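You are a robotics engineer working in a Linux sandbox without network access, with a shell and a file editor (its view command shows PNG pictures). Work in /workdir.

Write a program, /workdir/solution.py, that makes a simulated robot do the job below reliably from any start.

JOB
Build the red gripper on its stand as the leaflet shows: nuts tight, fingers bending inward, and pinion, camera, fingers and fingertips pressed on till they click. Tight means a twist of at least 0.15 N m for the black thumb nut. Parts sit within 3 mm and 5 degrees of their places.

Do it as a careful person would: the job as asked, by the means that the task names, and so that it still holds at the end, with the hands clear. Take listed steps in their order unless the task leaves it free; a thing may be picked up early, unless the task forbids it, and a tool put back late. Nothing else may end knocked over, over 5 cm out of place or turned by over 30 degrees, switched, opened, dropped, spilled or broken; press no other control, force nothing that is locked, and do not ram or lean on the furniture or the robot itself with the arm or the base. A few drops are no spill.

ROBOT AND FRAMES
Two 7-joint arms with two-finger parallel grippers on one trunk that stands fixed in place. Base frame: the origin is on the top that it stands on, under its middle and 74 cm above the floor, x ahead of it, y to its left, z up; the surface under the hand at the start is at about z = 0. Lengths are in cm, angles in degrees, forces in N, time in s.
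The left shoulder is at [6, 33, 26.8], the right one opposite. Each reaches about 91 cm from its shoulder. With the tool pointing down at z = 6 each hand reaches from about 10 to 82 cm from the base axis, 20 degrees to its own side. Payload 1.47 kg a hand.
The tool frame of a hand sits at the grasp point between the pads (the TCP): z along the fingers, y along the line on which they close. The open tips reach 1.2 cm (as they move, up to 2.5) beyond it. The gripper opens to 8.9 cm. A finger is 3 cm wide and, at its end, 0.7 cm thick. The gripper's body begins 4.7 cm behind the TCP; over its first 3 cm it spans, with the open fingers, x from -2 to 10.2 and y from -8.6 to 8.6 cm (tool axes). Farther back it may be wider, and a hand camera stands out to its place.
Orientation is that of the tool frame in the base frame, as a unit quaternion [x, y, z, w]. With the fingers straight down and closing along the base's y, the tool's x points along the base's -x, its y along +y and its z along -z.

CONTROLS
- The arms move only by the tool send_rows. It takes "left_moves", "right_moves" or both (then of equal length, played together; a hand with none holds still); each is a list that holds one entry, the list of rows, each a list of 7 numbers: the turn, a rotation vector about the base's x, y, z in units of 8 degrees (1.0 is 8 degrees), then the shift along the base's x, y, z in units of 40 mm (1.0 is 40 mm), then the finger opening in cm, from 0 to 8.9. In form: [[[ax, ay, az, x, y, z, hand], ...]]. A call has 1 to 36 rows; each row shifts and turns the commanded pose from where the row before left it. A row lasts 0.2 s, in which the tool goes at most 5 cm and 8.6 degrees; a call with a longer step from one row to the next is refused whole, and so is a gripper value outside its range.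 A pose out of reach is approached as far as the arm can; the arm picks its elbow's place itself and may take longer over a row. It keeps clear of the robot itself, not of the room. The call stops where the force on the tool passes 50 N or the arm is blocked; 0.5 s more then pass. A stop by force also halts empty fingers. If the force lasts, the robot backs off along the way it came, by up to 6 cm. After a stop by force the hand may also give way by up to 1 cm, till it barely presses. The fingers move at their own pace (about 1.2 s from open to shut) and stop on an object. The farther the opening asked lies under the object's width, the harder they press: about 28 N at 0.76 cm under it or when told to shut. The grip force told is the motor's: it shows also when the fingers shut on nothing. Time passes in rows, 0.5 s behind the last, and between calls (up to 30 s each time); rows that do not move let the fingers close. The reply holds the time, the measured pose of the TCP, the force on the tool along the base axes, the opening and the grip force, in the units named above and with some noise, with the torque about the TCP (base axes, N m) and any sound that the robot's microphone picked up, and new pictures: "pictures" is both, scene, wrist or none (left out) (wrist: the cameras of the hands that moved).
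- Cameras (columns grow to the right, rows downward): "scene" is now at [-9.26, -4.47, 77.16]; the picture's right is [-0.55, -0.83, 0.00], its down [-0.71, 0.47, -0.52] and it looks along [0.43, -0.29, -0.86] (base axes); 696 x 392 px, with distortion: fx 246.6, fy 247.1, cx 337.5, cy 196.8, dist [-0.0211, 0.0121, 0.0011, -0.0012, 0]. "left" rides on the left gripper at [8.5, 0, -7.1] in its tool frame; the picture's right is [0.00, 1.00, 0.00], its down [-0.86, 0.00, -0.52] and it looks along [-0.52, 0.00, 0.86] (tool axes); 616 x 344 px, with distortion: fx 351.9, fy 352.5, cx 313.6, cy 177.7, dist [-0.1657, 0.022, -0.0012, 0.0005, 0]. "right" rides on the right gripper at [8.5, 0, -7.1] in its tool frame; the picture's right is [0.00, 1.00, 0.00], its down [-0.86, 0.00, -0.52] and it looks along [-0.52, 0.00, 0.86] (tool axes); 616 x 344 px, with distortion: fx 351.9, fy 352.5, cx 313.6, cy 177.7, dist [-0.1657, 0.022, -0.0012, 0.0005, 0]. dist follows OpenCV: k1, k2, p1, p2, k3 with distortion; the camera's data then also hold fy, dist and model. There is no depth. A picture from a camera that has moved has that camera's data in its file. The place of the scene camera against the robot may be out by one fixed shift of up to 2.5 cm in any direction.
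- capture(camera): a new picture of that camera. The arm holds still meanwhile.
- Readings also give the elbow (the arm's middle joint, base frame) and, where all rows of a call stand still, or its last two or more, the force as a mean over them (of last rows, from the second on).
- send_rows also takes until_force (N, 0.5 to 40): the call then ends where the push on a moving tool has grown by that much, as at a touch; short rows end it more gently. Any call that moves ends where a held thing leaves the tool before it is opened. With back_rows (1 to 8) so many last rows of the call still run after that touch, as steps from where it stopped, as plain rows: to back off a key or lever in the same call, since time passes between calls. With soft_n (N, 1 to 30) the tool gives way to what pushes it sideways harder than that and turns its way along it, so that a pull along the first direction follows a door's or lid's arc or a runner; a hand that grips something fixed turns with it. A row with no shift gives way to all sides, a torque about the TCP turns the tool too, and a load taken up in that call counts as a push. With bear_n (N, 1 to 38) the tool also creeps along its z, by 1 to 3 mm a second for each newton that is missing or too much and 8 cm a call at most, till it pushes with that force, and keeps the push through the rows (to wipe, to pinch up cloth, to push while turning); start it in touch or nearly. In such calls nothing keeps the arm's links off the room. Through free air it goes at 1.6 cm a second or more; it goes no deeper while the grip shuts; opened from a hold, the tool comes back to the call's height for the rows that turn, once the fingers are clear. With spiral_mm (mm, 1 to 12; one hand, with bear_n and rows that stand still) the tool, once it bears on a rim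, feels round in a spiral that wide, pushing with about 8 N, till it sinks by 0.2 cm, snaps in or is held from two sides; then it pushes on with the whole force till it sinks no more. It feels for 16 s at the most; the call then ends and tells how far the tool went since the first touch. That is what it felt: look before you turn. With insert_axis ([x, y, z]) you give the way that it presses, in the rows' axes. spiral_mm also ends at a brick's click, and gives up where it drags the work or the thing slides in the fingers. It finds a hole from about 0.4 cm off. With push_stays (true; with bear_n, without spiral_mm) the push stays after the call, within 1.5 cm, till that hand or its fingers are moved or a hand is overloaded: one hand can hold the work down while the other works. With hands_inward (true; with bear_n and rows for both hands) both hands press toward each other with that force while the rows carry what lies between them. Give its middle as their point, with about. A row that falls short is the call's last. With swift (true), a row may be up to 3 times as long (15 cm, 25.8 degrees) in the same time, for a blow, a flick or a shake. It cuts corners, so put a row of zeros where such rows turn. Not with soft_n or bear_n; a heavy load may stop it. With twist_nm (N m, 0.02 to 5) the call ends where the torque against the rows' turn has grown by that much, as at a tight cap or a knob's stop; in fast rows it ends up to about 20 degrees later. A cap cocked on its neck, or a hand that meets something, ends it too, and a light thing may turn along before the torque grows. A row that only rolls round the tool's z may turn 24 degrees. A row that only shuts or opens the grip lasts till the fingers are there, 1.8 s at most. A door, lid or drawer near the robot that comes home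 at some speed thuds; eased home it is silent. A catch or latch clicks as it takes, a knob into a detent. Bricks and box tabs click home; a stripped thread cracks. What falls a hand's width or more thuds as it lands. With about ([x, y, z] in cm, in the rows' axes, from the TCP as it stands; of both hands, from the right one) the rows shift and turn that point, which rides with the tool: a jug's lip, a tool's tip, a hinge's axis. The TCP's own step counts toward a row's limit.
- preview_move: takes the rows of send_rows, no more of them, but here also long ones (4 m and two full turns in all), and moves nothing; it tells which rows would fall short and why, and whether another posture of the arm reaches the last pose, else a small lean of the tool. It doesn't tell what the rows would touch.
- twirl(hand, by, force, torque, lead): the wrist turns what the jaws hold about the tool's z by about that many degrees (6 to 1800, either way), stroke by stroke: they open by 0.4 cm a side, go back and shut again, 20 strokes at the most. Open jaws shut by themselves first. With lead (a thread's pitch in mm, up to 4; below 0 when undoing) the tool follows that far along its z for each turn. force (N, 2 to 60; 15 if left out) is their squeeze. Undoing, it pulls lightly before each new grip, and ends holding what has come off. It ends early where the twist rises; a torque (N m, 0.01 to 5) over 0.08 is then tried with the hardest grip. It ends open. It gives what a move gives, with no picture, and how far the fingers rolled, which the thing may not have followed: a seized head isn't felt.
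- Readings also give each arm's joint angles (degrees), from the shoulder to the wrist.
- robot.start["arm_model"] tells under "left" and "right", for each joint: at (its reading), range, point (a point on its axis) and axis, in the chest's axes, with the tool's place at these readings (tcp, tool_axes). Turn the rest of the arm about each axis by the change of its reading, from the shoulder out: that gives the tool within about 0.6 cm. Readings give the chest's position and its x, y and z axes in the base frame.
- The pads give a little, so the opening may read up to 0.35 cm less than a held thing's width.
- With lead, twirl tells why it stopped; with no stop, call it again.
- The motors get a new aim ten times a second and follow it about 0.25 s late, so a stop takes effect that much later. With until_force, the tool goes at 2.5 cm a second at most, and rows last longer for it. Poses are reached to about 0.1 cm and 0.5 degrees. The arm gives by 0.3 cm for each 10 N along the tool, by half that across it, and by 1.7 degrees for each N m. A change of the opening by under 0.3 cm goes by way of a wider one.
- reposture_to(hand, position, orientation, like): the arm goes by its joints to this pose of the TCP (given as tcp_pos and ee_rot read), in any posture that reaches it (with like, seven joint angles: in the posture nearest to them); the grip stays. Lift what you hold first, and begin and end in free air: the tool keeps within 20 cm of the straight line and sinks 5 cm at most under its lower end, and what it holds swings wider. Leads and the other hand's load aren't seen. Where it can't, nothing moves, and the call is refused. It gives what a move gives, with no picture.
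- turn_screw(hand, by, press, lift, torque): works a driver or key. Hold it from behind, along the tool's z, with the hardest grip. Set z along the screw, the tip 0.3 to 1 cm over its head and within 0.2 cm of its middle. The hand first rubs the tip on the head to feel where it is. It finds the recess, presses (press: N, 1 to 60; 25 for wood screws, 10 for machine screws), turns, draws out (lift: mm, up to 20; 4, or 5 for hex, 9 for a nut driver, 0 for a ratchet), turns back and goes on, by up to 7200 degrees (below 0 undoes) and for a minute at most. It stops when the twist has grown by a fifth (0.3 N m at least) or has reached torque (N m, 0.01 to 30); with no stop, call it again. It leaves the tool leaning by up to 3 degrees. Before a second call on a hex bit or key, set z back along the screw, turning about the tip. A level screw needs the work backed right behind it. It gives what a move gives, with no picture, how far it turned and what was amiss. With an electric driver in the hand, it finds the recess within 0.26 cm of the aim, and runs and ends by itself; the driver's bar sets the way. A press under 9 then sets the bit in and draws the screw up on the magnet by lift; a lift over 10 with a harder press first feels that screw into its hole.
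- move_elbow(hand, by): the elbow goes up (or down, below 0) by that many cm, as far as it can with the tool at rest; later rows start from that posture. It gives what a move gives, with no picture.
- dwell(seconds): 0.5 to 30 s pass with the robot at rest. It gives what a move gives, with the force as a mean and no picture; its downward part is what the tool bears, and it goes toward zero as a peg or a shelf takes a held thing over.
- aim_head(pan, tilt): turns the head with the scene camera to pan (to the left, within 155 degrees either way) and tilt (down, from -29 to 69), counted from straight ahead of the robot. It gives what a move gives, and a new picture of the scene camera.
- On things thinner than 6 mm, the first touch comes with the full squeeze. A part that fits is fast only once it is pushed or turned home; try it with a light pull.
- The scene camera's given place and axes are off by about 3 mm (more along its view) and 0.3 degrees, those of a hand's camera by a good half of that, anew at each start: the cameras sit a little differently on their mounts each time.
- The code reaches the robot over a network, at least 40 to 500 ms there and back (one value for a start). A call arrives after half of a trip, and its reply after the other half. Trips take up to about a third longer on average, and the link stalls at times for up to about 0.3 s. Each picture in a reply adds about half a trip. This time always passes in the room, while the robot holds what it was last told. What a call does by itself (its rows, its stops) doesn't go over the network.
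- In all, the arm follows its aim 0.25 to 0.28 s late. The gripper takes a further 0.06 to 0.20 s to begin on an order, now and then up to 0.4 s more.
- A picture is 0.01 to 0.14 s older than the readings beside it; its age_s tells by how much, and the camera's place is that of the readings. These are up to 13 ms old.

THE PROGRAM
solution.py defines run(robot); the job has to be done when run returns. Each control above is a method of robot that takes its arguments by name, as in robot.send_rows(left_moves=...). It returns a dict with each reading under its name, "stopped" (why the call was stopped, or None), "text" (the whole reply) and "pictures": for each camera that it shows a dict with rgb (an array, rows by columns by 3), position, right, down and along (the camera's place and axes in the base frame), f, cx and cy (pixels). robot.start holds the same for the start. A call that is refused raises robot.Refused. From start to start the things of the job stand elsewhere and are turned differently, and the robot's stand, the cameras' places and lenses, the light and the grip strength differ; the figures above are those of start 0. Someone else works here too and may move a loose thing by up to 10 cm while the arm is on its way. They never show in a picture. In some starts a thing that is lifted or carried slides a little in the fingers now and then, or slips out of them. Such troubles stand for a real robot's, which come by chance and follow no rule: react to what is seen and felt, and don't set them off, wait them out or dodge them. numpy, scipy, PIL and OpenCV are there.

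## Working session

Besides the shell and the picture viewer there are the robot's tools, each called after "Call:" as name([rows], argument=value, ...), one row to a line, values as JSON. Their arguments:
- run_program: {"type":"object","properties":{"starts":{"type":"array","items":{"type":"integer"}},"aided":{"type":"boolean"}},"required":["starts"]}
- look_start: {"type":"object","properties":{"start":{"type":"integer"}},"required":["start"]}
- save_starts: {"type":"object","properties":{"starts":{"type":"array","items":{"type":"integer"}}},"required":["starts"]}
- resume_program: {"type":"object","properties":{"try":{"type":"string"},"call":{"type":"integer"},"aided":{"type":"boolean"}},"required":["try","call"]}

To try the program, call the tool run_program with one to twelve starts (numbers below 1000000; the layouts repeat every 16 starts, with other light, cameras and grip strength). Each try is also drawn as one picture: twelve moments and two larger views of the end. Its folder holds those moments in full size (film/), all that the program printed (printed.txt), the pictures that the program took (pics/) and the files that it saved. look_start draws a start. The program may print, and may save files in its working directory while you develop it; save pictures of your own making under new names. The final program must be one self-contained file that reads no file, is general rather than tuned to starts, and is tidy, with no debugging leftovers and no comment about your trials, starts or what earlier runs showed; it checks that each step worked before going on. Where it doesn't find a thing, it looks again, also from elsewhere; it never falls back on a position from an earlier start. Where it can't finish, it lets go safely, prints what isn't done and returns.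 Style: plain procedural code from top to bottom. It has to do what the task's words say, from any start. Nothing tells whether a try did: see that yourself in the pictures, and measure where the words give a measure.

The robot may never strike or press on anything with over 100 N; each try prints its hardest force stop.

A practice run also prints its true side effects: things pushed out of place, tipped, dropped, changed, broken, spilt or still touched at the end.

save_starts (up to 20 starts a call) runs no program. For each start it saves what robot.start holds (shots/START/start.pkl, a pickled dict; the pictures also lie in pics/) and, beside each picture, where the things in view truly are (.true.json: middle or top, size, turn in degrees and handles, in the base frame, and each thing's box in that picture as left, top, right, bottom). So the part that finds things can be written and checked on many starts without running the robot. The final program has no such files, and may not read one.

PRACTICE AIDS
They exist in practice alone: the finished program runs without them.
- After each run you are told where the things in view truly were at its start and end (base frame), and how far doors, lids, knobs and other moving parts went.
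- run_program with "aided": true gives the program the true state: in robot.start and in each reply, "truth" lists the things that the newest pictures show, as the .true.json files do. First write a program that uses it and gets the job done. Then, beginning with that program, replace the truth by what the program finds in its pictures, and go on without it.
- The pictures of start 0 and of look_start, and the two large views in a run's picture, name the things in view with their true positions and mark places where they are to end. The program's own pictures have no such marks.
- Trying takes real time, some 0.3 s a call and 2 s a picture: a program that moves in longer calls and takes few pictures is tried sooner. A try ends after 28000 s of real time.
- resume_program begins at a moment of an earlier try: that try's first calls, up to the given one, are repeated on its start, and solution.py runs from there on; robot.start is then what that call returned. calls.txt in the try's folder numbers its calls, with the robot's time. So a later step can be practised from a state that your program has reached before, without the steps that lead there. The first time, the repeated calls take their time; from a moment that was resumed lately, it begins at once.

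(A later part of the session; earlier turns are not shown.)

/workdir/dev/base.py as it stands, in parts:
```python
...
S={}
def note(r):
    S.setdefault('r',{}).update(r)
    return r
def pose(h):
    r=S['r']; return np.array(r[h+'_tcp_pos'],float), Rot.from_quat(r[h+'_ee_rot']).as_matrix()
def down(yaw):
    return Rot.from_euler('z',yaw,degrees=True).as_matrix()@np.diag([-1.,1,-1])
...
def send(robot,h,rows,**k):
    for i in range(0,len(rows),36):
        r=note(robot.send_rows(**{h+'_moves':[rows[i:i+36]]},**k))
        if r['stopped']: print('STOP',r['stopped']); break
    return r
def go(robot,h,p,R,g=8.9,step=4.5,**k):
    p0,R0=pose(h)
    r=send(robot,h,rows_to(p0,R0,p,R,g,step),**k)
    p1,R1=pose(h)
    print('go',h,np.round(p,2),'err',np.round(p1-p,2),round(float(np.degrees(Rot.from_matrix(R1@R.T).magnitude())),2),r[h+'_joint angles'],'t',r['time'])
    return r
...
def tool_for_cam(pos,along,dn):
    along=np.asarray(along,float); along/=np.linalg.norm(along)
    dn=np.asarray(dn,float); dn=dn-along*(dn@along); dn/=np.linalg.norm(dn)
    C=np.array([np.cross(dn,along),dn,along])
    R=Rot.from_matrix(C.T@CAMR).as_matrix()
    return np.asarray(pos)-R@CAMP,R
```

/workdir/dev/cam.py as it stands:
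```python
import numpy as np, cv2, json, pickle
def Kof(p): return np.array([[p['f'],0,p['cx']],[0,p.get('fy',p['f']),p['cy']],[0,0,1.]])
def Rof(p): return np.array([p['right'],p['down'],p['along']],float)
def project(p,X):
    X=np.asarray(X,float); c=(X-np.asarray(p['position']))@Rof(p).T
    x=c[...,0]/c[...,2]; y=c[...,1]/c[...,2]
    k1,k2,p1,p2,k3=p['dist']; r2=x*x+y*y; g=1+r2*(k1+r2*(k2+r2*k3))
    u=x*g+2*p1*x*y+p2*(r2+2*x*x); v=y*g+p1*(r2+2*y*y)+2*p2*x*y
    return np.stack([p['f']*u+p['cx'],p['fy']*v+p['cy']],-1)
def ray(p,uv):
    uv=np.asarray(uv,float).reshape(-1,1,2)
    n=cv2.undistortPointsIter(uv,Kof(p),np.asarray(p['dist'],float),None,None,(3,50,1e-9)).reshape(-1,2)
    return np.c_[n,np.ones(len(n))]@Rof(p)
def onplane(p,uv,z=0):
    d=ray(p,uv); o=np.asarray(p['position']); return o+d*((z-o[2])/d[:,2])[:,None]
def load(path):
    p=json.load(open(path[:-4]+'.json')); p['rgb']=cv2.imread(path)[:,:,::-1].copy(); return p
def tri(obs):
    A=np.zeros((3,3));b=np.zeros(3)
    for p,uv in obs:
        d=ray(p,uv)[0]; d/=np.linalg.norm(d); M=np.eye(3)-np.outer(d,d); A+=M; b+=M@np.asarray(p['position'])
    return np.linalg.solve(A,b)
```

View /workdir/v/a.png

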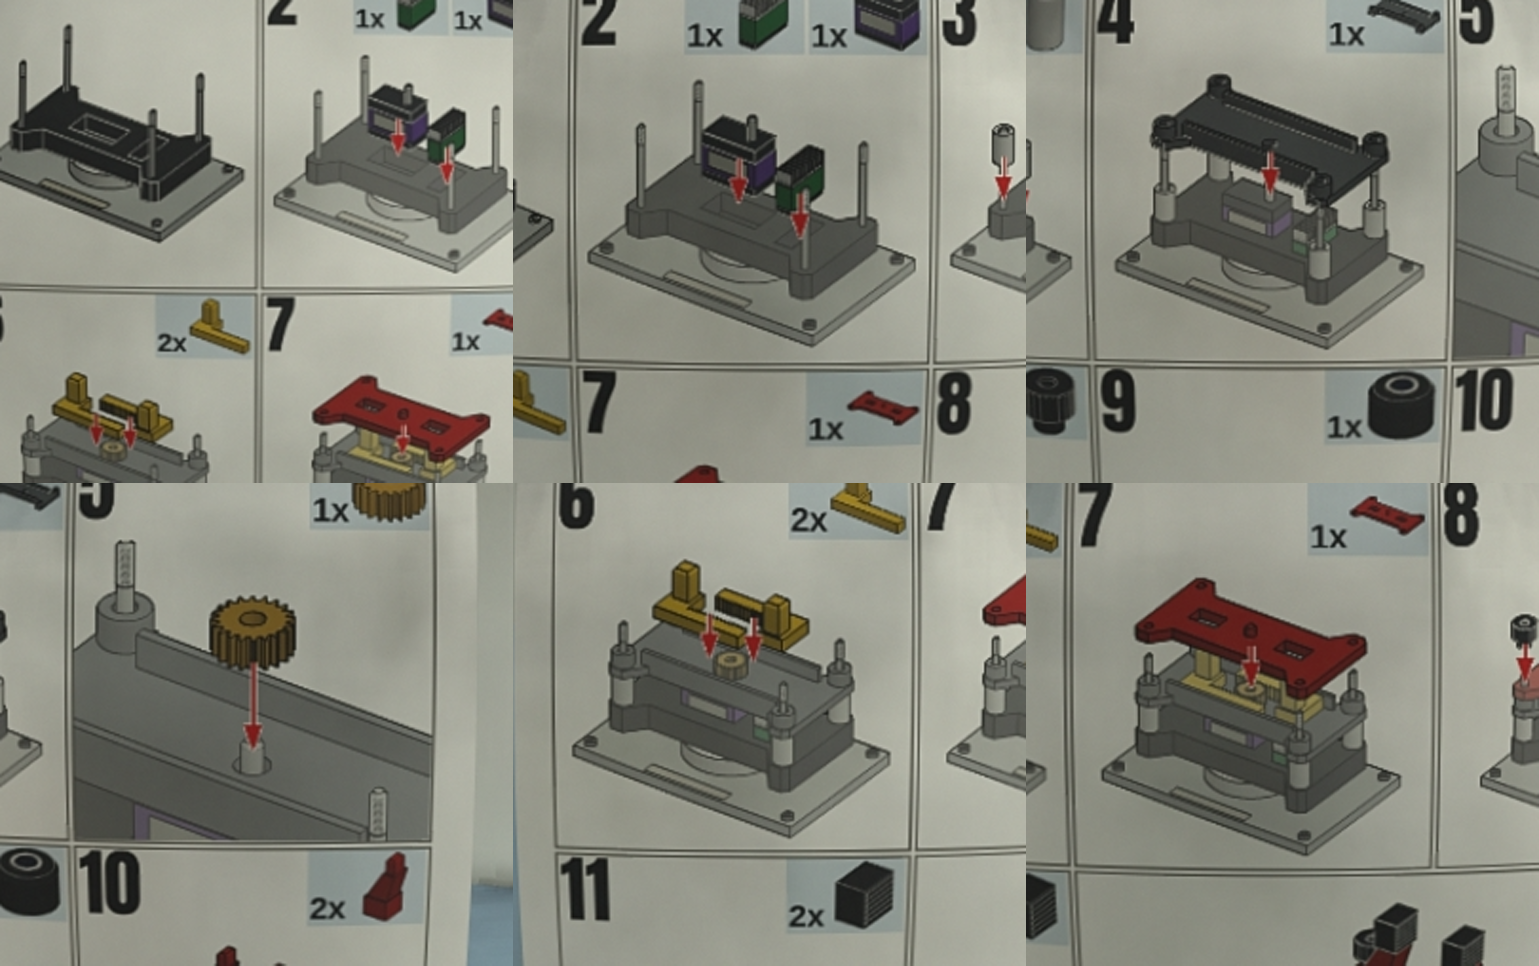

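View /workdir/v/b.png

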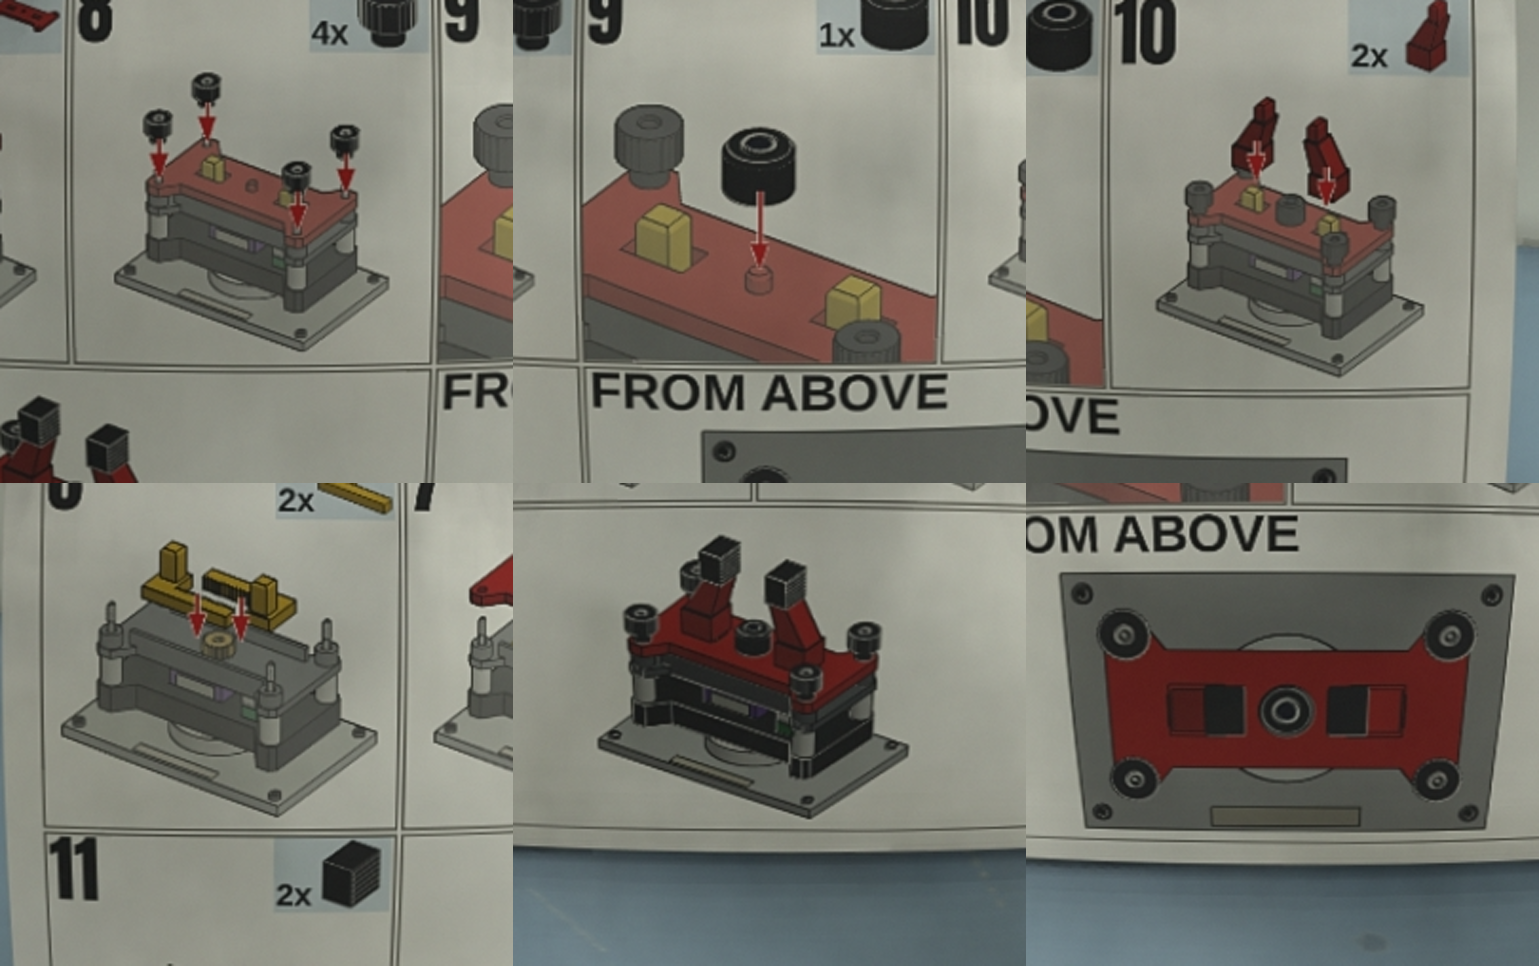

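```bash
cd /workdir; python3 -c "
import cv2,glob,numpy as np
f=sorted(glob.glob('runs/005_start1/pics/*right.png'))[1:]
print(f[13:])
ims=[cv2.imread(x)[::-1,::-1] for x in f][13:]
c=[cv2.resize(i[60:344,100:510],None,fx=1.8,fy=1.8,interpolation=cv2.INTER_CUBIC) for i in ims]
cv2.imwrite('v/a.png',np.vstack([np.hstack([c[0],c[1]]),np.hstack([c[2],c[8]])]))
cv2.imwrite('v/b.png',cv2.resize(ims[10],None,fx=2.4,fy=2.4,interpolation=cv2.INTER_CUBIC))
"
```

```text
['runs/005_start1/pics/036_right.png', 'runs/005_start1/pics/038_right.png', 'runs/005_start1/pics/041_right.png', 'runs/005_start1/pics/043_right.png', 'runs/005_start1/pics/045_right.png', 'runs/005_start1/pics/048_right.png', 'runs/005_start1/pics/050_right.png', 'runs/005_start1/pics/052_right.png', 'runs/005_start1/pics/055_right.png', 'runs/005_start1/pics/057_right.png', 'runs/005_start1/pics/060_right.png', 'runs/005_start1/pics/062_right.png', 'runs/005_start1/pics/064_right.png', 'runs/005_start1/pics/067_right.png', 'runs/005_start1/pics/069_right.png']
```

View /workdir/v/a.png

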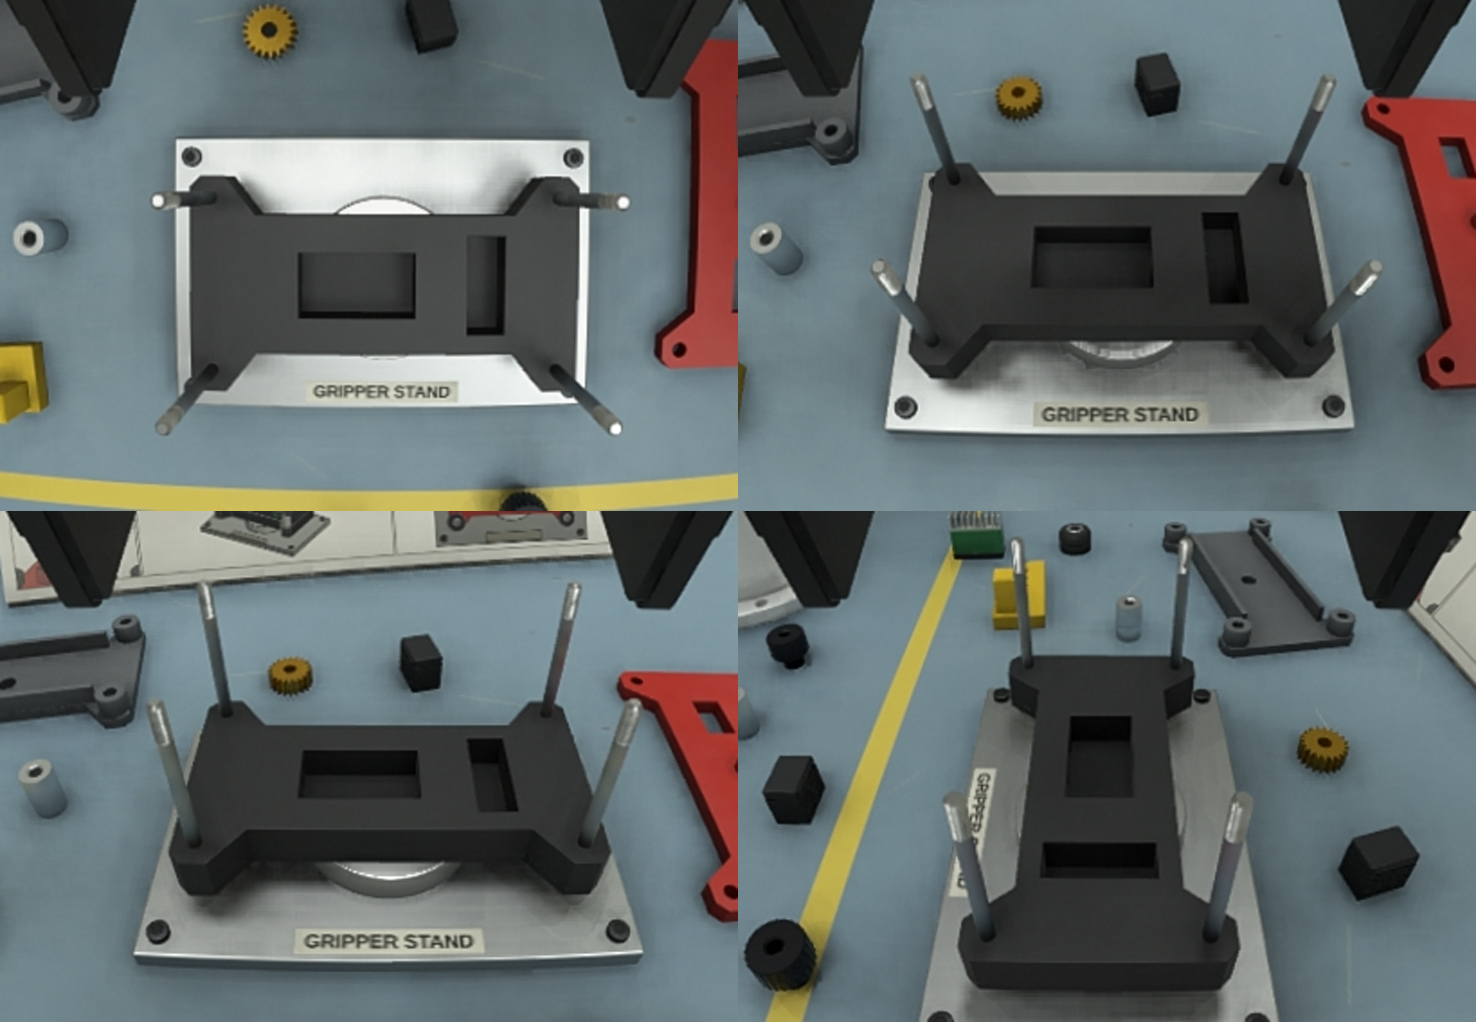

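View /workdir/runs/005_start1/film.png

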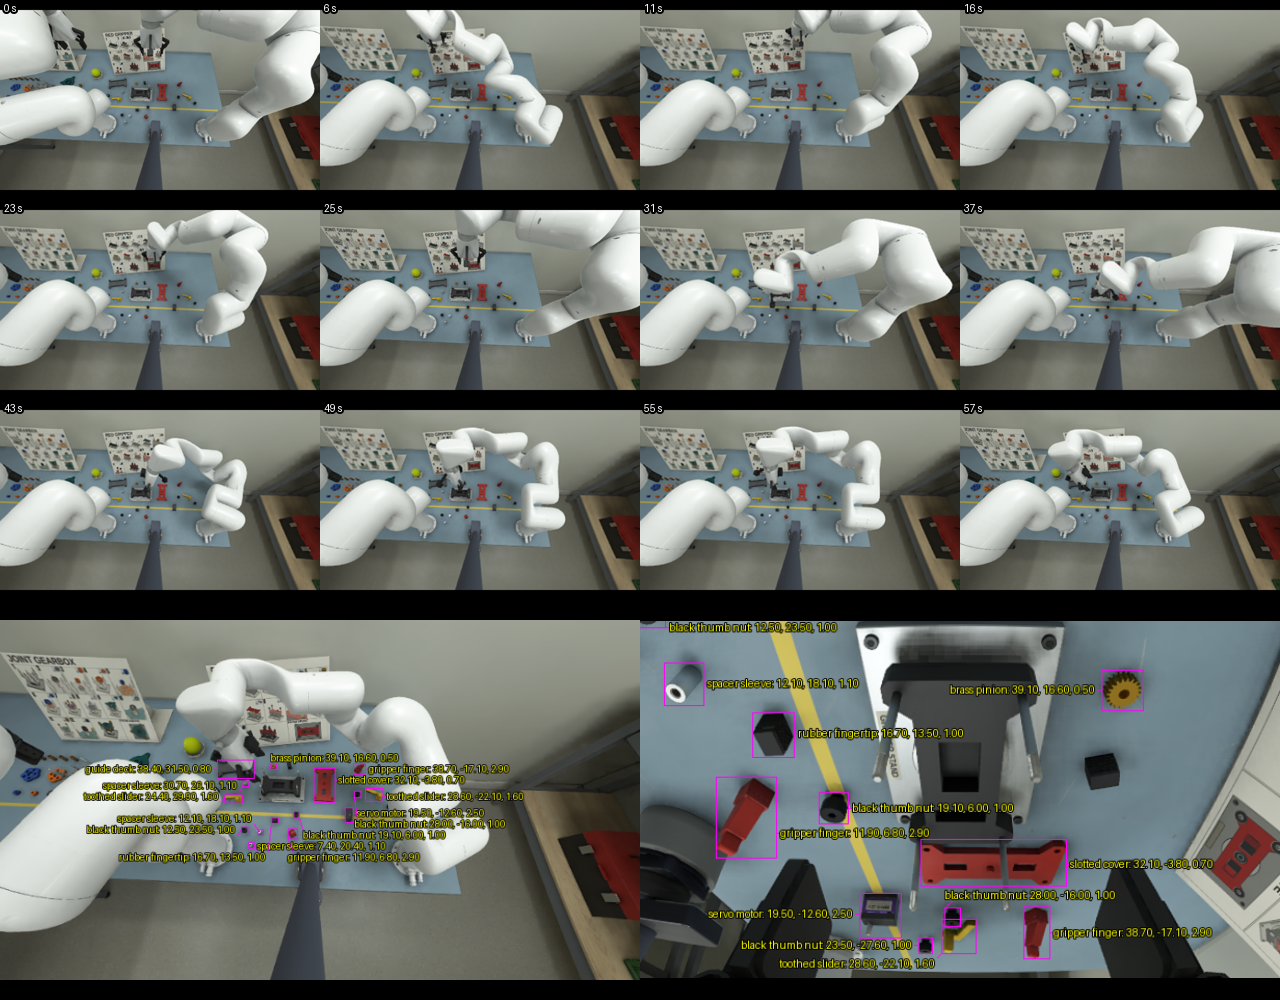

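```bash
cd /workdir
python3 - <<'E'
import json,glob,numpy as np
for s in range(16):
    T={}
    for f in glob.glob(f'shots/{s}/pics/*.true.json'):
        for t in json.load(open(f))['things']: T[(t['name'],tuple(t['centre']))]=t
    out=[]
    for (n,c),t in T.items():
        dl=np.hypot(c[0]-6,c[1]-33); dr=np.hypot(c[0]-6,c[1]+33); d0=np.hypot(c[0],c[1])
        if not(22<dl<68 or 22<dr<68) or d0<13: out.append(f"{n.split()[-1]}({c[0]},{c[1]}) L{dl:.0f} R{dr:.0f} P{d0:.0f}")
    C=np.array([k[1] for k in T])
    print(s,len(T),C.min(0)[:2],C.max(0)[:2],out)
E
```

```text
0 16 [  9.6 -90.4] [43.5 -7. ] ['sleeve(9.6,-46.5) L80 R14 P47', 'sleeve(22.5,-42.8) L78 R19 P48', 'nut(10.4,-42.2) L75 R10 P43']
1 16 [  7.4 -27.6] [39.1 31.5] []
2 16 [ 10.  -22.2] [53.9 44.5] ['slider(20.9,34.0) L15 R69 P40']
3 16 [  7.1 -65.9] [49.2 12.5] ['nut(23.2,-34.0) L69 R17 P41']
4 16 [  2.4 -17.5] [43.5 48.2] ['deck(2.4,48.2) L16 R81 P48', 'fingertip(10.6,-0.9) L34 R32 P11']
5 16 [  4.1 -16. ] [55.6 57. ] ['nut(6.3,-8.1) L41 R25 P10']
6 16 [  7. -67.] [42.8 10.8] ['sleeve(7.0,-3.3) L36 R30 P8', 'nut(20.6,-38.5) L73 R16 P44']
7 16 [  9.  -18.6] [65.3 46.5] []
8 16 [ -9.  -23.1] [58.1 56.1] ['slider(-9.0,5.4) L31 R41 P10']
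9 16 [  5.9 -80.2] [41.4  3.5] ['nut(22.8,-44.4) L79 R20 P50']
10 16 [  0.7 -18.7] [53.3 42.9] ['slider(9.2,-6.6) L40 R27 P11', 'nut(2.2,-12.0) L45 R21 P12']
11 16 [  4.2 -23.3] [42.5 56.6] ['nut(4.2,8.8) L24 R42 P10']
12 16 [ 12.6 -33.5] [43.1 37.8] []
13 16 [ 10.6 -61.8] [51.8  9.3] ['slider(10.6,-5.8) L39 R28 P12']
14 16 [ -3.2 -34.9] [36.9 40.4] ['sleeve(10.3,2.2) L31 R35 P11', 'nut(-1.4,10.7) L23 R44 P11', 'nut(17.2,-34.9) L69 R11 P39']
15 16 [ -6.9 -25.2] [61. 45.] ['nut(27.5,32.0) L22 R68 P42', 'nut(-6.9,-6.0) L41 R30 P9']
```

```bash
cd /workdir; cat >> dev/base.py <<'E'
LOG=open('log.txt','w')
import builtins
def print(*a): builtins.print(*a,file=LOG,flush=True)
def fk(h,q):
    m=S['r']['arm_model'][h]; R=np.eye(3); t=np.array(S['r']['chest position'],float); P=[];A=[]
    for i in range(7):
        a=np.array(m['axis'][i]); a/=np.linalg.norm(a); c=np.array(m['point'][i])
        P.append(R@c+t); A.append(R@a)
        Q=Rot.from_rotvec(a*np.radians(q[i]-m['at'][i])).as_matrix()
        t=t+R@(c-Q@c); R=R@Q
    return R@np.array(m['tcp'])+t,Rot.from_matrix(R@np.array(m['tool_axes']).T).as_matrix(),np.array(P),np.array(A)
def ik(h,p,R,flip=False,j3=0):
    s=1 if h=='right' else -1
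    az=np.degrees(np.arctan2(p[1]+33*s,p[0]-6)); yaw=np.degrees(np.arctan2(-R[1,0],-R[0,0]))
    q=np.array([s*az,10,j3,100,0,70,(s*(az-yaw))%360-180.])
    if flip: q[4]=170; q[5]=-40; q[6]=(q[6])%360-180
    rg=np.array(S['r']['arm_model'][h]['range']); rg=rg+[4,-4]
    for it in range(60):
        t,Q,P,A=fk(h,q)
        e=np.r_[p-t,20*Rot.from_matrix(R@Q.T).as_rotvec()]
        if np.linalg.norm(e)<0.01: break
        J=np.vstack([np.cross(A,t-P).T,20*A.T]); J[:,2]=0
        dq=np.degrees(J.T@np.linalg.solve(J@J.T+1.0*np.eye(6),e)); q=q+dq*min(1,20/abs(dq).max())
        q[6]=(q[6]+180)%360-180
    ok=np.linalg.norm(e)<0.05 and (q>rg[:,0]).all() and (q<rg[:,1]).all()
    return q if ok else None
def rep(robot,h,p,R,q=None):
    if q is None: q=ik(h,np.array(p,float),R)
    if q is None: print('no ik',p); return None
    try: r=note(robot.reposture_to(hand=h,position=list(map(float,p)),orientation=list(map(float,Rot.from_matrix(R).as_quat())),like=list(map(float,q))))
    except robot.Refused as e: print('refused',np.round(p,1),e); return None
    p1,R1=pose(h)
    print('rep',h,np.round(p,2),'err',np.round(p1-p,2),round(float(np.degrees(Rot.from_matrix(R1@R.T).magnitude())),2),r[h+'_joint angles'],np.round(q),'t',r['time'],r['stopped'])
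    return r
PICS=[]
def snap(robot,h,tag):
    r=note(robot.capture(camera=h)); p=dict(r['pictures'][h]); p['tag']=tag; p['hand']=h
    if h!='scene': p['tcp'],p['R']=pose(h); p['w']=S['r'][h+'_gripper_width']
    p['other']={k:v for k,v in S['r'].items() if k.startswith(('left_','right_'))}
    p['truth']=r.get('truth')
    PICS.append(p); return p
def dump(): pickle.dump(PICS,open('pics.pkl','wb'))
def view(C,yaw,tilt,d,off=0):
    Rz=Rot.from_euler('z',yaw,degrees=True).as_matrix(); t=np.radians(tilt)
    al=Rz@np.array([np.sin(t),0,-np.cos(t)]); dn=Rz@np.array([np.cos(t),0,np.sin(t)])
    return tool_for_cam(np.array(C)+dn*off-al*d,al,dn)
E
cat > dev/e3.py <<'E'
def run(robot):
    note(robot.start)
    go(robot,'left',[15,60,40],down(0))
    h='right'
    def orbit(h,name,C,views):
        for yaw,tilt,d in views:
            p,R=view(C,yaw,tilt,d,1.0)
            q=ik(h,p,R)
            if q is None: print('skip',name,yaw,tilt); continue
            p0,R0=pose(h); go(robot,h,p0+[0,0,max(0,20-p0[2])],R0)
            if rep(robot,h,p+[0,0,max(0,20-p[2])],R) is None: continue
            go(robot,h,p,R,step=3); robot.dwell(seconds=0.5); note(robot.dwell(seconds=0.5)); snap(robot,h,name)
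    V=lambda y,d=17: [(y,2,d+1),(y,55,d),(y+90,55,d),(y+180,55,d),(y+270,55,d),(y+135,31,d)]
    orbit(h,'servo',[19.5,-12.6,3.5],V(179))
    orbit(h,'slider',[28.6,-22.1,2.5],V(70,18))
    orbit(h,'finger',[38.7,-17.1,4],V(-127))
    orbit(h,'cover',[32.1,-3.8,1],[(180,2,22),(90,40,22),(-30,40,20)])
    orbit(h,'nut',[28,-16,1.5],[(-30,2,20),(-60,60,17),(180,50,17)])
    go(robot,h,pose(h)[0]+[0,0,15],pose(h)[1]); rep(robot,h,[15,-60,40],down(0))
    h='left'
    rep(robot,h,[30,45,30],down(0))
    snap(robot,h,'x')
    orbit(h,'deck',[38.4,31.5,1],[(-170,2,22),(-80,40,20),(-170,45,20),(40,45,19)])
    orbit(h,'cam',[27,34.5,1.5],[(-60,2,18),(-90,55,16),(100,55,16),(180,40,16)])
    orbit(h,'driver',[22,39,2.5],[(-60,2,18),(-90,55,16),(100,55,16),(180,50,16)])
    orbit(h,'tip',[16.7,13.5,1.5],[(180,2,20),(180,55,18),(-90,55,17),(0,55,17),(90,55,19)])
    orbit(h,'pinion',[39.1,16.6,1],[(150,2,22),(-60,50,17)])
    dump()
E
cat dev/base.py dev/e3.py > solution.py
```

```text
(no output)
```

Call:
run_program(starts=[1])

```text
start 1: the program ran to its end; ended at 266 s after 203 calls; force stops 0; side effects: none; picture: runs/006_start1/film.png
truly, at the start (base frame, cm): servo motor middle [19.5, -12.6, 2.5], turned 179.0 degrees; spacer sleeve middle [7.4, 20.4, 1.1], turned 151.0 degrees; spacer sleeve middle [12.1, 18.1, 1.1], turned -71.0 degrees; spacer sleeve middle [30.7, 26.1, 1.1], turned -50.0 degrees; guide deck middle [38.4, 31.5, 0.8], turned -80.0 degrees; slotted cover middle [32.1, -3.8, 0.7], turned 179.0 degrees; toothed slider middle [24.4, 29.9, 1.6], turned 94.0 degrees; toothed slider middle [28.6, -22.1, 1.6], turned 70.0 degrees; black thumb nut middle [12.5, 23.5, 1.0], turned -150.0 degrees; black thumb nut middle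 [28.0, -16.0, 1.0], turned 85.0 degrees; black thumb nut middle [19.1, 6.0, 1.0], turned -164.0 degrees; black thumb nut middle [23.5, -27.6, 1.0], turned -173.0 degrees; brass pinion middle [39.1, 16.6, 0.5], turned 148.0 degrees; gripper finger middle [11.9, 6.8, 2.9], turned -147.0 degrees; rubber fingertip middle [16.7, 13.5, 1.0], turned -179.0 degrees; gripper finger middle [38.7, -17.1, 2.9], turned -127.0 degrees
truly, at the end (base frame, cm): servo motor middle [19.5, -12.6, 2.5], turned 179.0 degrees; motor driver middle [20.9, 35.7, 1.6], turned -88.0 degrees; spacer sleeve middle [7.4, 20.4, 1.1], turned 151.0 degrees; spacer sleeve middle [12.1, 18.1, 1.1], turned -71.0 degrees; spacer sleeve middle [30.7, 26.1, 1.1], turned -50.0 degrees; spacer sleeve middle [19.4, 39.7, 1.1], turned 90.0 degrees; guide deck middle [38.4, 31.5, 0.8], turned -80.0 degrees; slotted cover middle [32.1, -3.8, 0.7], turned 179.0 degrees; toothed slider middle [24.4, 29.9, 1.6], turned 94.0 degrees; toothed slider middle [28.6, -22.1, 1.6], turned 70.0 degrees; black thumb nut middle [12.5, 23.5, 1.0], turned -150.0 degrees; black thumb nut middle [28.0, -16.0, 1.0], turned 85.0 degrees; black thumb nut middle [19.1, 6.0, 1.0], turned -164.0 degrees; black thumb nut middle [23.5, -27.6, 1.0], turned -173.0 degrees; brass pinion middle [39.1, 16.6, 0.5], turned 148.0 degrees; gripper finger middle [11.9, 6.8, 2.9], turned -147.0 degrees
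```

```bash
cd /workdir; ls runs/006*/; grep -v "^go" runs/006*/log.txt | cut -c1-220 | awk 'NR<14 || /skip|refused|no ik|STOP/'
```

```text
calls.txt
film
film.png
log.txt
pics
pics.pkl
printed.txt
solution.py
rep right [ 15.15 -12.52  20.  ] err [-0.03 -0.03 -0.04] 0.28 [91.2, -56.1, 3.6, 167.2, -27.5, 73.3, 103.3] [ 95. -56.   0. 167. -30.  75. 106.] t 9.0 None
rep right [ 22.2  -12.65  20.  ] err [ 0.05  0.02 -0.02] 0.25 [38.1, -24.8, -0.1, 144.9, 15.2, 79.3, 33.7] [ 38. -25.   0. 145.  15.  79.  34.] t 15.9 None
rep right [19.55 -9.9  20.  ] err [ 0.   -0.03 -0.04] 0.13 [65.1, -19.2, 2.0, 139.8, -8.3, 81.7, -19.3] [ 67. -19.   0. 140.  -9.  82. -19.] t 22.3 None
skip servo 359 55
skip servo 449 55
rep right [ 19.91 -13.03  20.  ] err [ 0.01  0.02 -0.06] 0.19 [55.1, -47.0, -0.1, 159.6, 0.1, 67.4, -79.1] [ 55. -47.   0. 160.   0.  67. -79.] t 28.9 None
rep right [ 30.08 -18.04  20.  ] err [-0.03  0.03 -0.05] 0.3 [39.8, -12.9, 2.8, 134.9, -12.4, 84.3, 156.7] [ 43. -13.   0. 135. -13.  84. 157.] t 38.9 None
skip slider 70 55
rep right [ 31.91 -23.3   20.  ] err [-0.03  0.   -0.06] 0.17 [10.2, -19.0, 0.2, 139.9, 12.1, 80.3, 26.3] [ 11. -19.   0. 140.  12.  80.  26.] t 46.9 None
rep right [ 29.8  -18.79  20.  ] err [ 0.01 -0.01  0.03] 0.22 [40.2, -18.7, 0.3, 139.5, -11.6, 80.5, -25.6] [ 41. -19.   0. 139. -12.  80. -25.] t 53.8 None
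skip slider 340 55
rep right [ 28.53 -22.13  20.  ] err [-0.01 -0.02  0.  ] 0.22 [25.1, -45.2, 0.4, 158.6, 0.4, 66.6, 0.4] [ 26. -45.   0. 159.  -0.  66.   1.] t 60.1 None
rep right [ 36.08 -20.57  20.  ] err [-0.02 -0.05 -0.01] 0.14 [13.5, -45.2, 0.8, 167.1, 30.3, 38.5, -59.4] [ 14. -45.   0. 167.  29.  38. -59.] t 66.7 None
skip deck -170 2
skip driver 100 55
skip tip 180 2
skip tip -90 55
skip tip 0 55
skip pinion 150 2
```

```bash
cd /workdir; cat >> dev/cam.py <<'E'
def crop(p,C,half,size=360,flip=True,gamma=1.0):
    uv=project(p,np.array(C,float)); d=np.linalg.norm(np.array(C)-p['position']); s=size/(2*half*p['f']/d)
    sg=-s if flip else s
    M=np.array([[sg,0,size/2-sg*uv[0]],[0,sg,size/2-sg*uv[1]]])
    im=cv2.warpAffine(p['rgb'][:,:,::-1],M,(size,size),flags=cv2.INTER_CUBIC)
    if gamma!=1: im=(255*(im/255.)**gamma).astype(np.uint8)
    return np.ascontiguousarray(im),M
def grid(ims,n):
    ims=list(ims)
    while len(ims)%n: ims.append(np.zeros_like(ims[0]))
    return np.vstack([np.hstack(ims[i:i+n]) for i in range(0,len(ims),n)])
E
python3 - <<'E'
import sys; sys.path.insert(0,'dev')
from cam import *
P=pickle.load(open('runs/006_start1/pics.pkl','rb'))
print([p['tag'] for p in P])
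C=dict(servo=([19.5,-12.6,2.5],3.6),slider=([28.6,-22.1,1.5],4),finger=([38.7,-17.1,2.9],3.6),cover=([32.1,-3.8,.7],8),nut=([28,-16,1],1.8),deck=([38.4,31.5,.8],8),cam=([27,34.5,1],3),driver=([20.9,35.7,1.6],2.8),tip=([16.7,13.5,1],1.9),pinion=([39.1,16.6,.5],1.5))
def sheet(tags,f,n=4,size=380):
    ims=[]
    for i,p in enumerate(P):
        if p['tag'] in tags:
            im,_=crop(p,*C[p['tag']],size=size,gamma=0.7); cv2.putText(im,str(i),(4,16),0,.6,(0,255,255),1); ims.append(im)
    cv2.imwrite(f,grid(ims,n))
sheet(['servo','slider','finger'],'v/a.png',5,310)
sheet(['nut','cam','driver','tip','pinion'],'v/b.png',5,300)
sheet(['cover','deck'],'v/c.png',3,500)
E
```

```text
['servo', 'servo', 'servo', 'servo', 'slider', 'slider', 'slider', 'slider', 'finger', 'finger', 'finger', 'finger', 'finger', 'finger', 'cover', 'cover', 'cover', 'nut', 'nut', 'nut', 'x', 'deck', 'deck', 'deck', 'cam', 'cam', 'cam', 'cam', 'driver', 'driver', 'driver', 'tip', 'tip', 'pinion']
```

View /workdir/v/a.png

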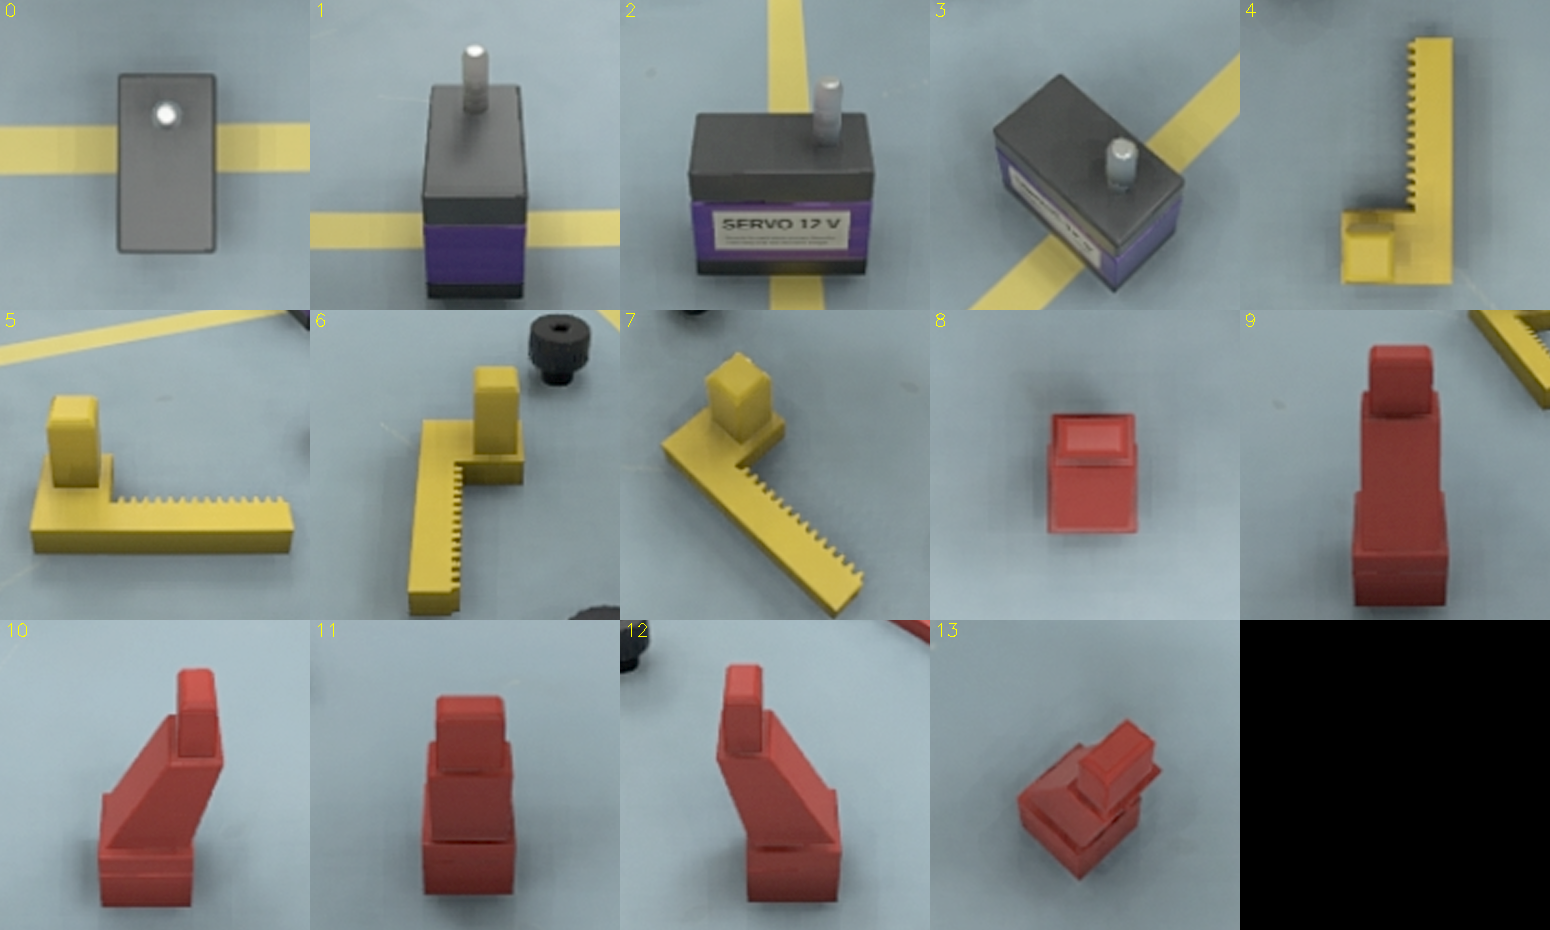

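View /workdir/v/b.png

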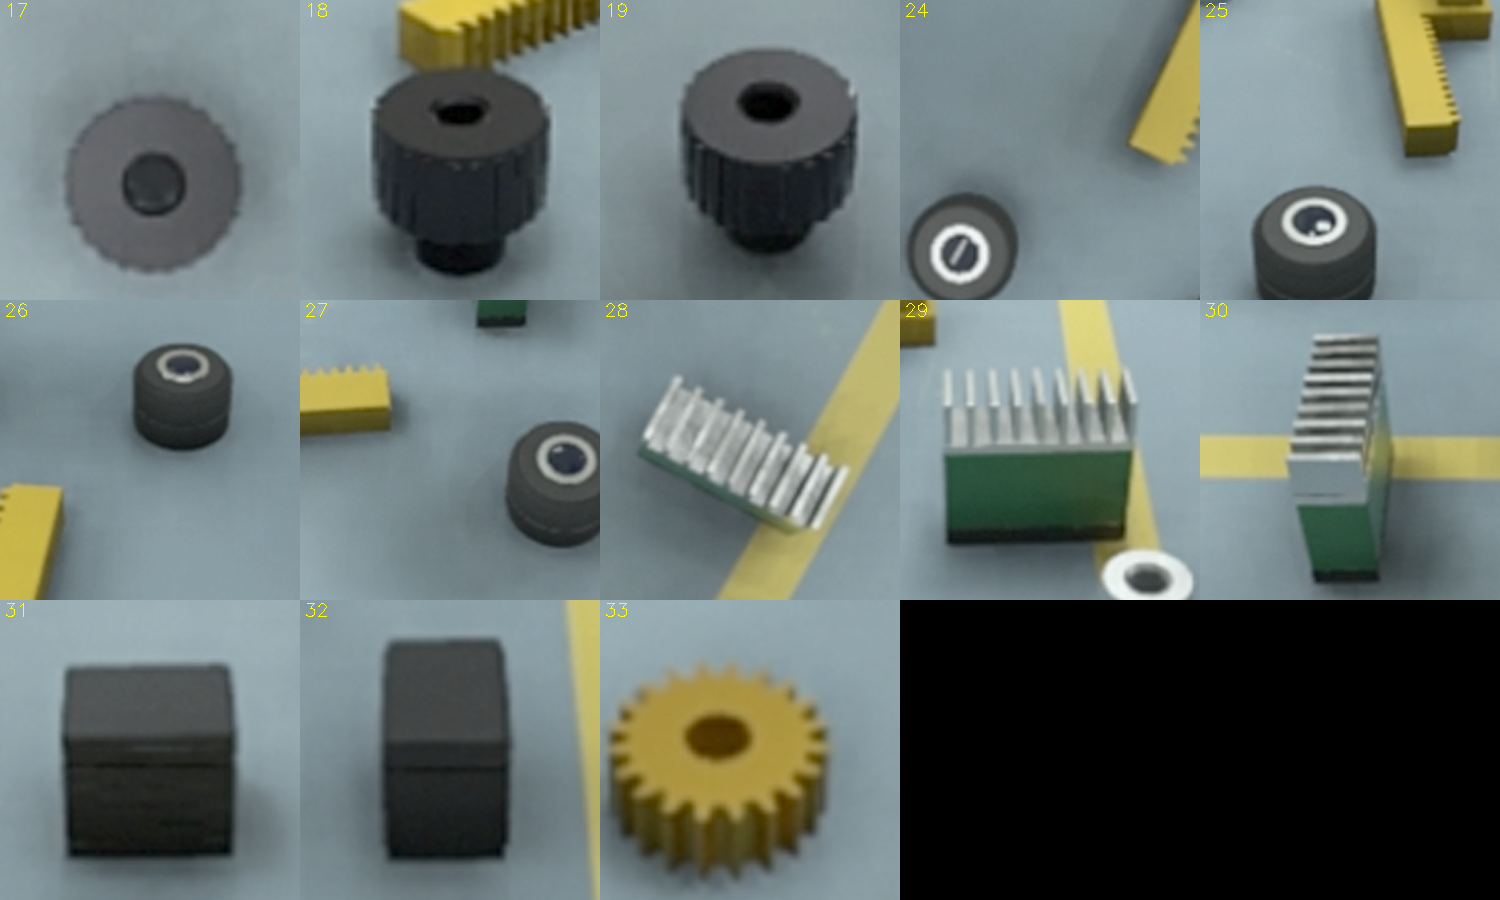

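View /workdir/v/c.png

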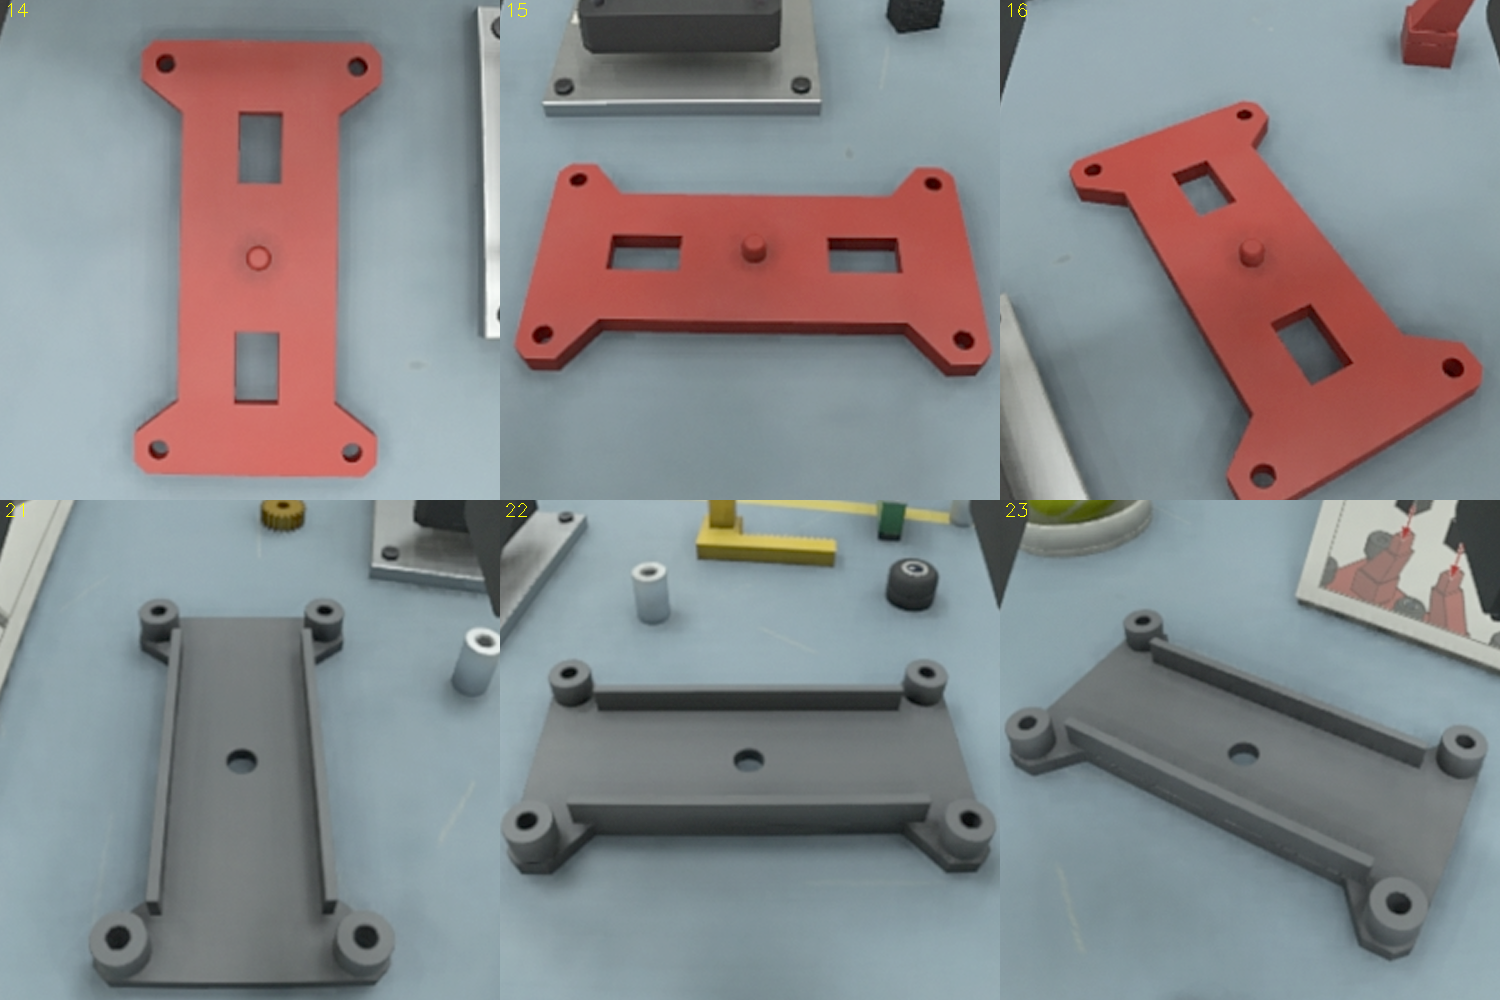

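```bash
cd /workdir; cat > dev/e4.py <<'E'
def run(robot):
    note(robot.start)
    go(robot,'left',[15,60,40],down(0))
    h='right'
    go(robot,h,[30,-10,30],down(0))
    rep(robot,h,[30,-5,25],down(180))
    snap(robot,h,'post')
    p,R=view([0,0,10],180,60,40); rep(robot,h,p,R); snap(robot,h,'post')
    p,R=view([0,0,35],180,85,40); rep(robot,h,p,R); snap(robot,h,'post')
    p,R=view([6,33,15],140,70,45); rep(robot,h,p,R); snap(robot,h,'base')
    rep(robot,h,[30,-20,30],down(-90))
    # gripper seen from the other hand
    p,R=view([30,-12,27],-90,90,24); print(p)
    go(robot,h,[30,-12,22],down(-90))
    rep(robot,'left',[30,25,35],down(-90))
    go(robot,'left',p,R)
    for w in (8.9,5,2,0):
        send(robot,h,[[0,0,0,0,0,0,w]]*8); snap(robot,'left',f'grip{w}'); snap(robot,h,f'own{w}')
    send(robot,h,[[0,0,0,0,0,0,2]]*8)
    go(robot,h,[30,-12,22],down(-180),2); snap(robot,'left','side2')
    go(robot,h,[30,-12,22],down(-135),2); snap(robot,'left','side2')
    go(robot,'left',[30,25,35],down(-90))
    p,R=view([0,0,15],-110,75,40); rep(robot,'left',p,R); snap(robot,'left','post')
    rep(robot,'left',[15,60,40],down(0))
    # small motions
    rep(robot,h,[36,-32,15],down(-90))
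    T=np.array([36,-32,6.]); R=down(-90)
    go(robot,h,T,R,2)
    for i in range(3):
        r=note(robot.dwell(seconds=0.5)); print('dwell',r[h+'_tcp_pos'],r[h+'_ee_rot'],r[h+'_wrist_force'],r['time'])
    for i in range(3):
        go(robot,h,T,R,2)
    for i in range(3):
        r=send(robot,h,[[0,0,0,0,0,0,2]]); print('zero',r[h+'_tcp_pos'],r[h+'_ee_rot'],r['time'])
    for d in (0.01,0.02,0.05,-0.05,-0.02):
        r=send(robot,h,[[0,0,0,d/4,0,0,2]]); print('step',d,r[h+'_tcp_pos'],r[h+'_ee_rot'],r['time'])
    for w in (2,0,5,8.9):
        go(robot,h,[36,-32,3.3 if w<8 else 2.0],R,w); send(robot,h,[[0,0,0,0,0,0,w]]*6)
        r=send(robot,h,[[0,0,0,0,0,-0.05/4,w]]*30,until_force=3); print(r['text'])
        r=note(robot.dwell(seconds=0.5)); print('touch',w,r[h+'_gripper_width'],r[h+'_tcp_pos'],r[h+'_wrist_force'],r['time'])
        r=send(robot,h,[[0,0,0,0,0,-0.2/4,w],[0,0,0,0,0,0,w],[0,0,0,0,0,0,w],[0,0,0,0,0,0,w]]); print('more',r[h+'_tcp_pos'],r[h+'_wrist_force'],r['time'])
        r=send(robot,h,[[0,0,0,0,0,0,w]]*3); print('zero',r[h+'_tcp_pos'],r[h+'_wrist_force'],r['time'])
        go(robot,h,[36,-32,5],R,w)
    r=robot.preview_move(right_moves=[[[0,0,0,-22/4,0,0,2],[0,0,0,-4/4,0,0,2],[0,0,0,0,8,0,2]]]); print(r)
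    dump()
E
cat dev/base.py dev/e4.py > solution.py
```

```text
(no output)
```

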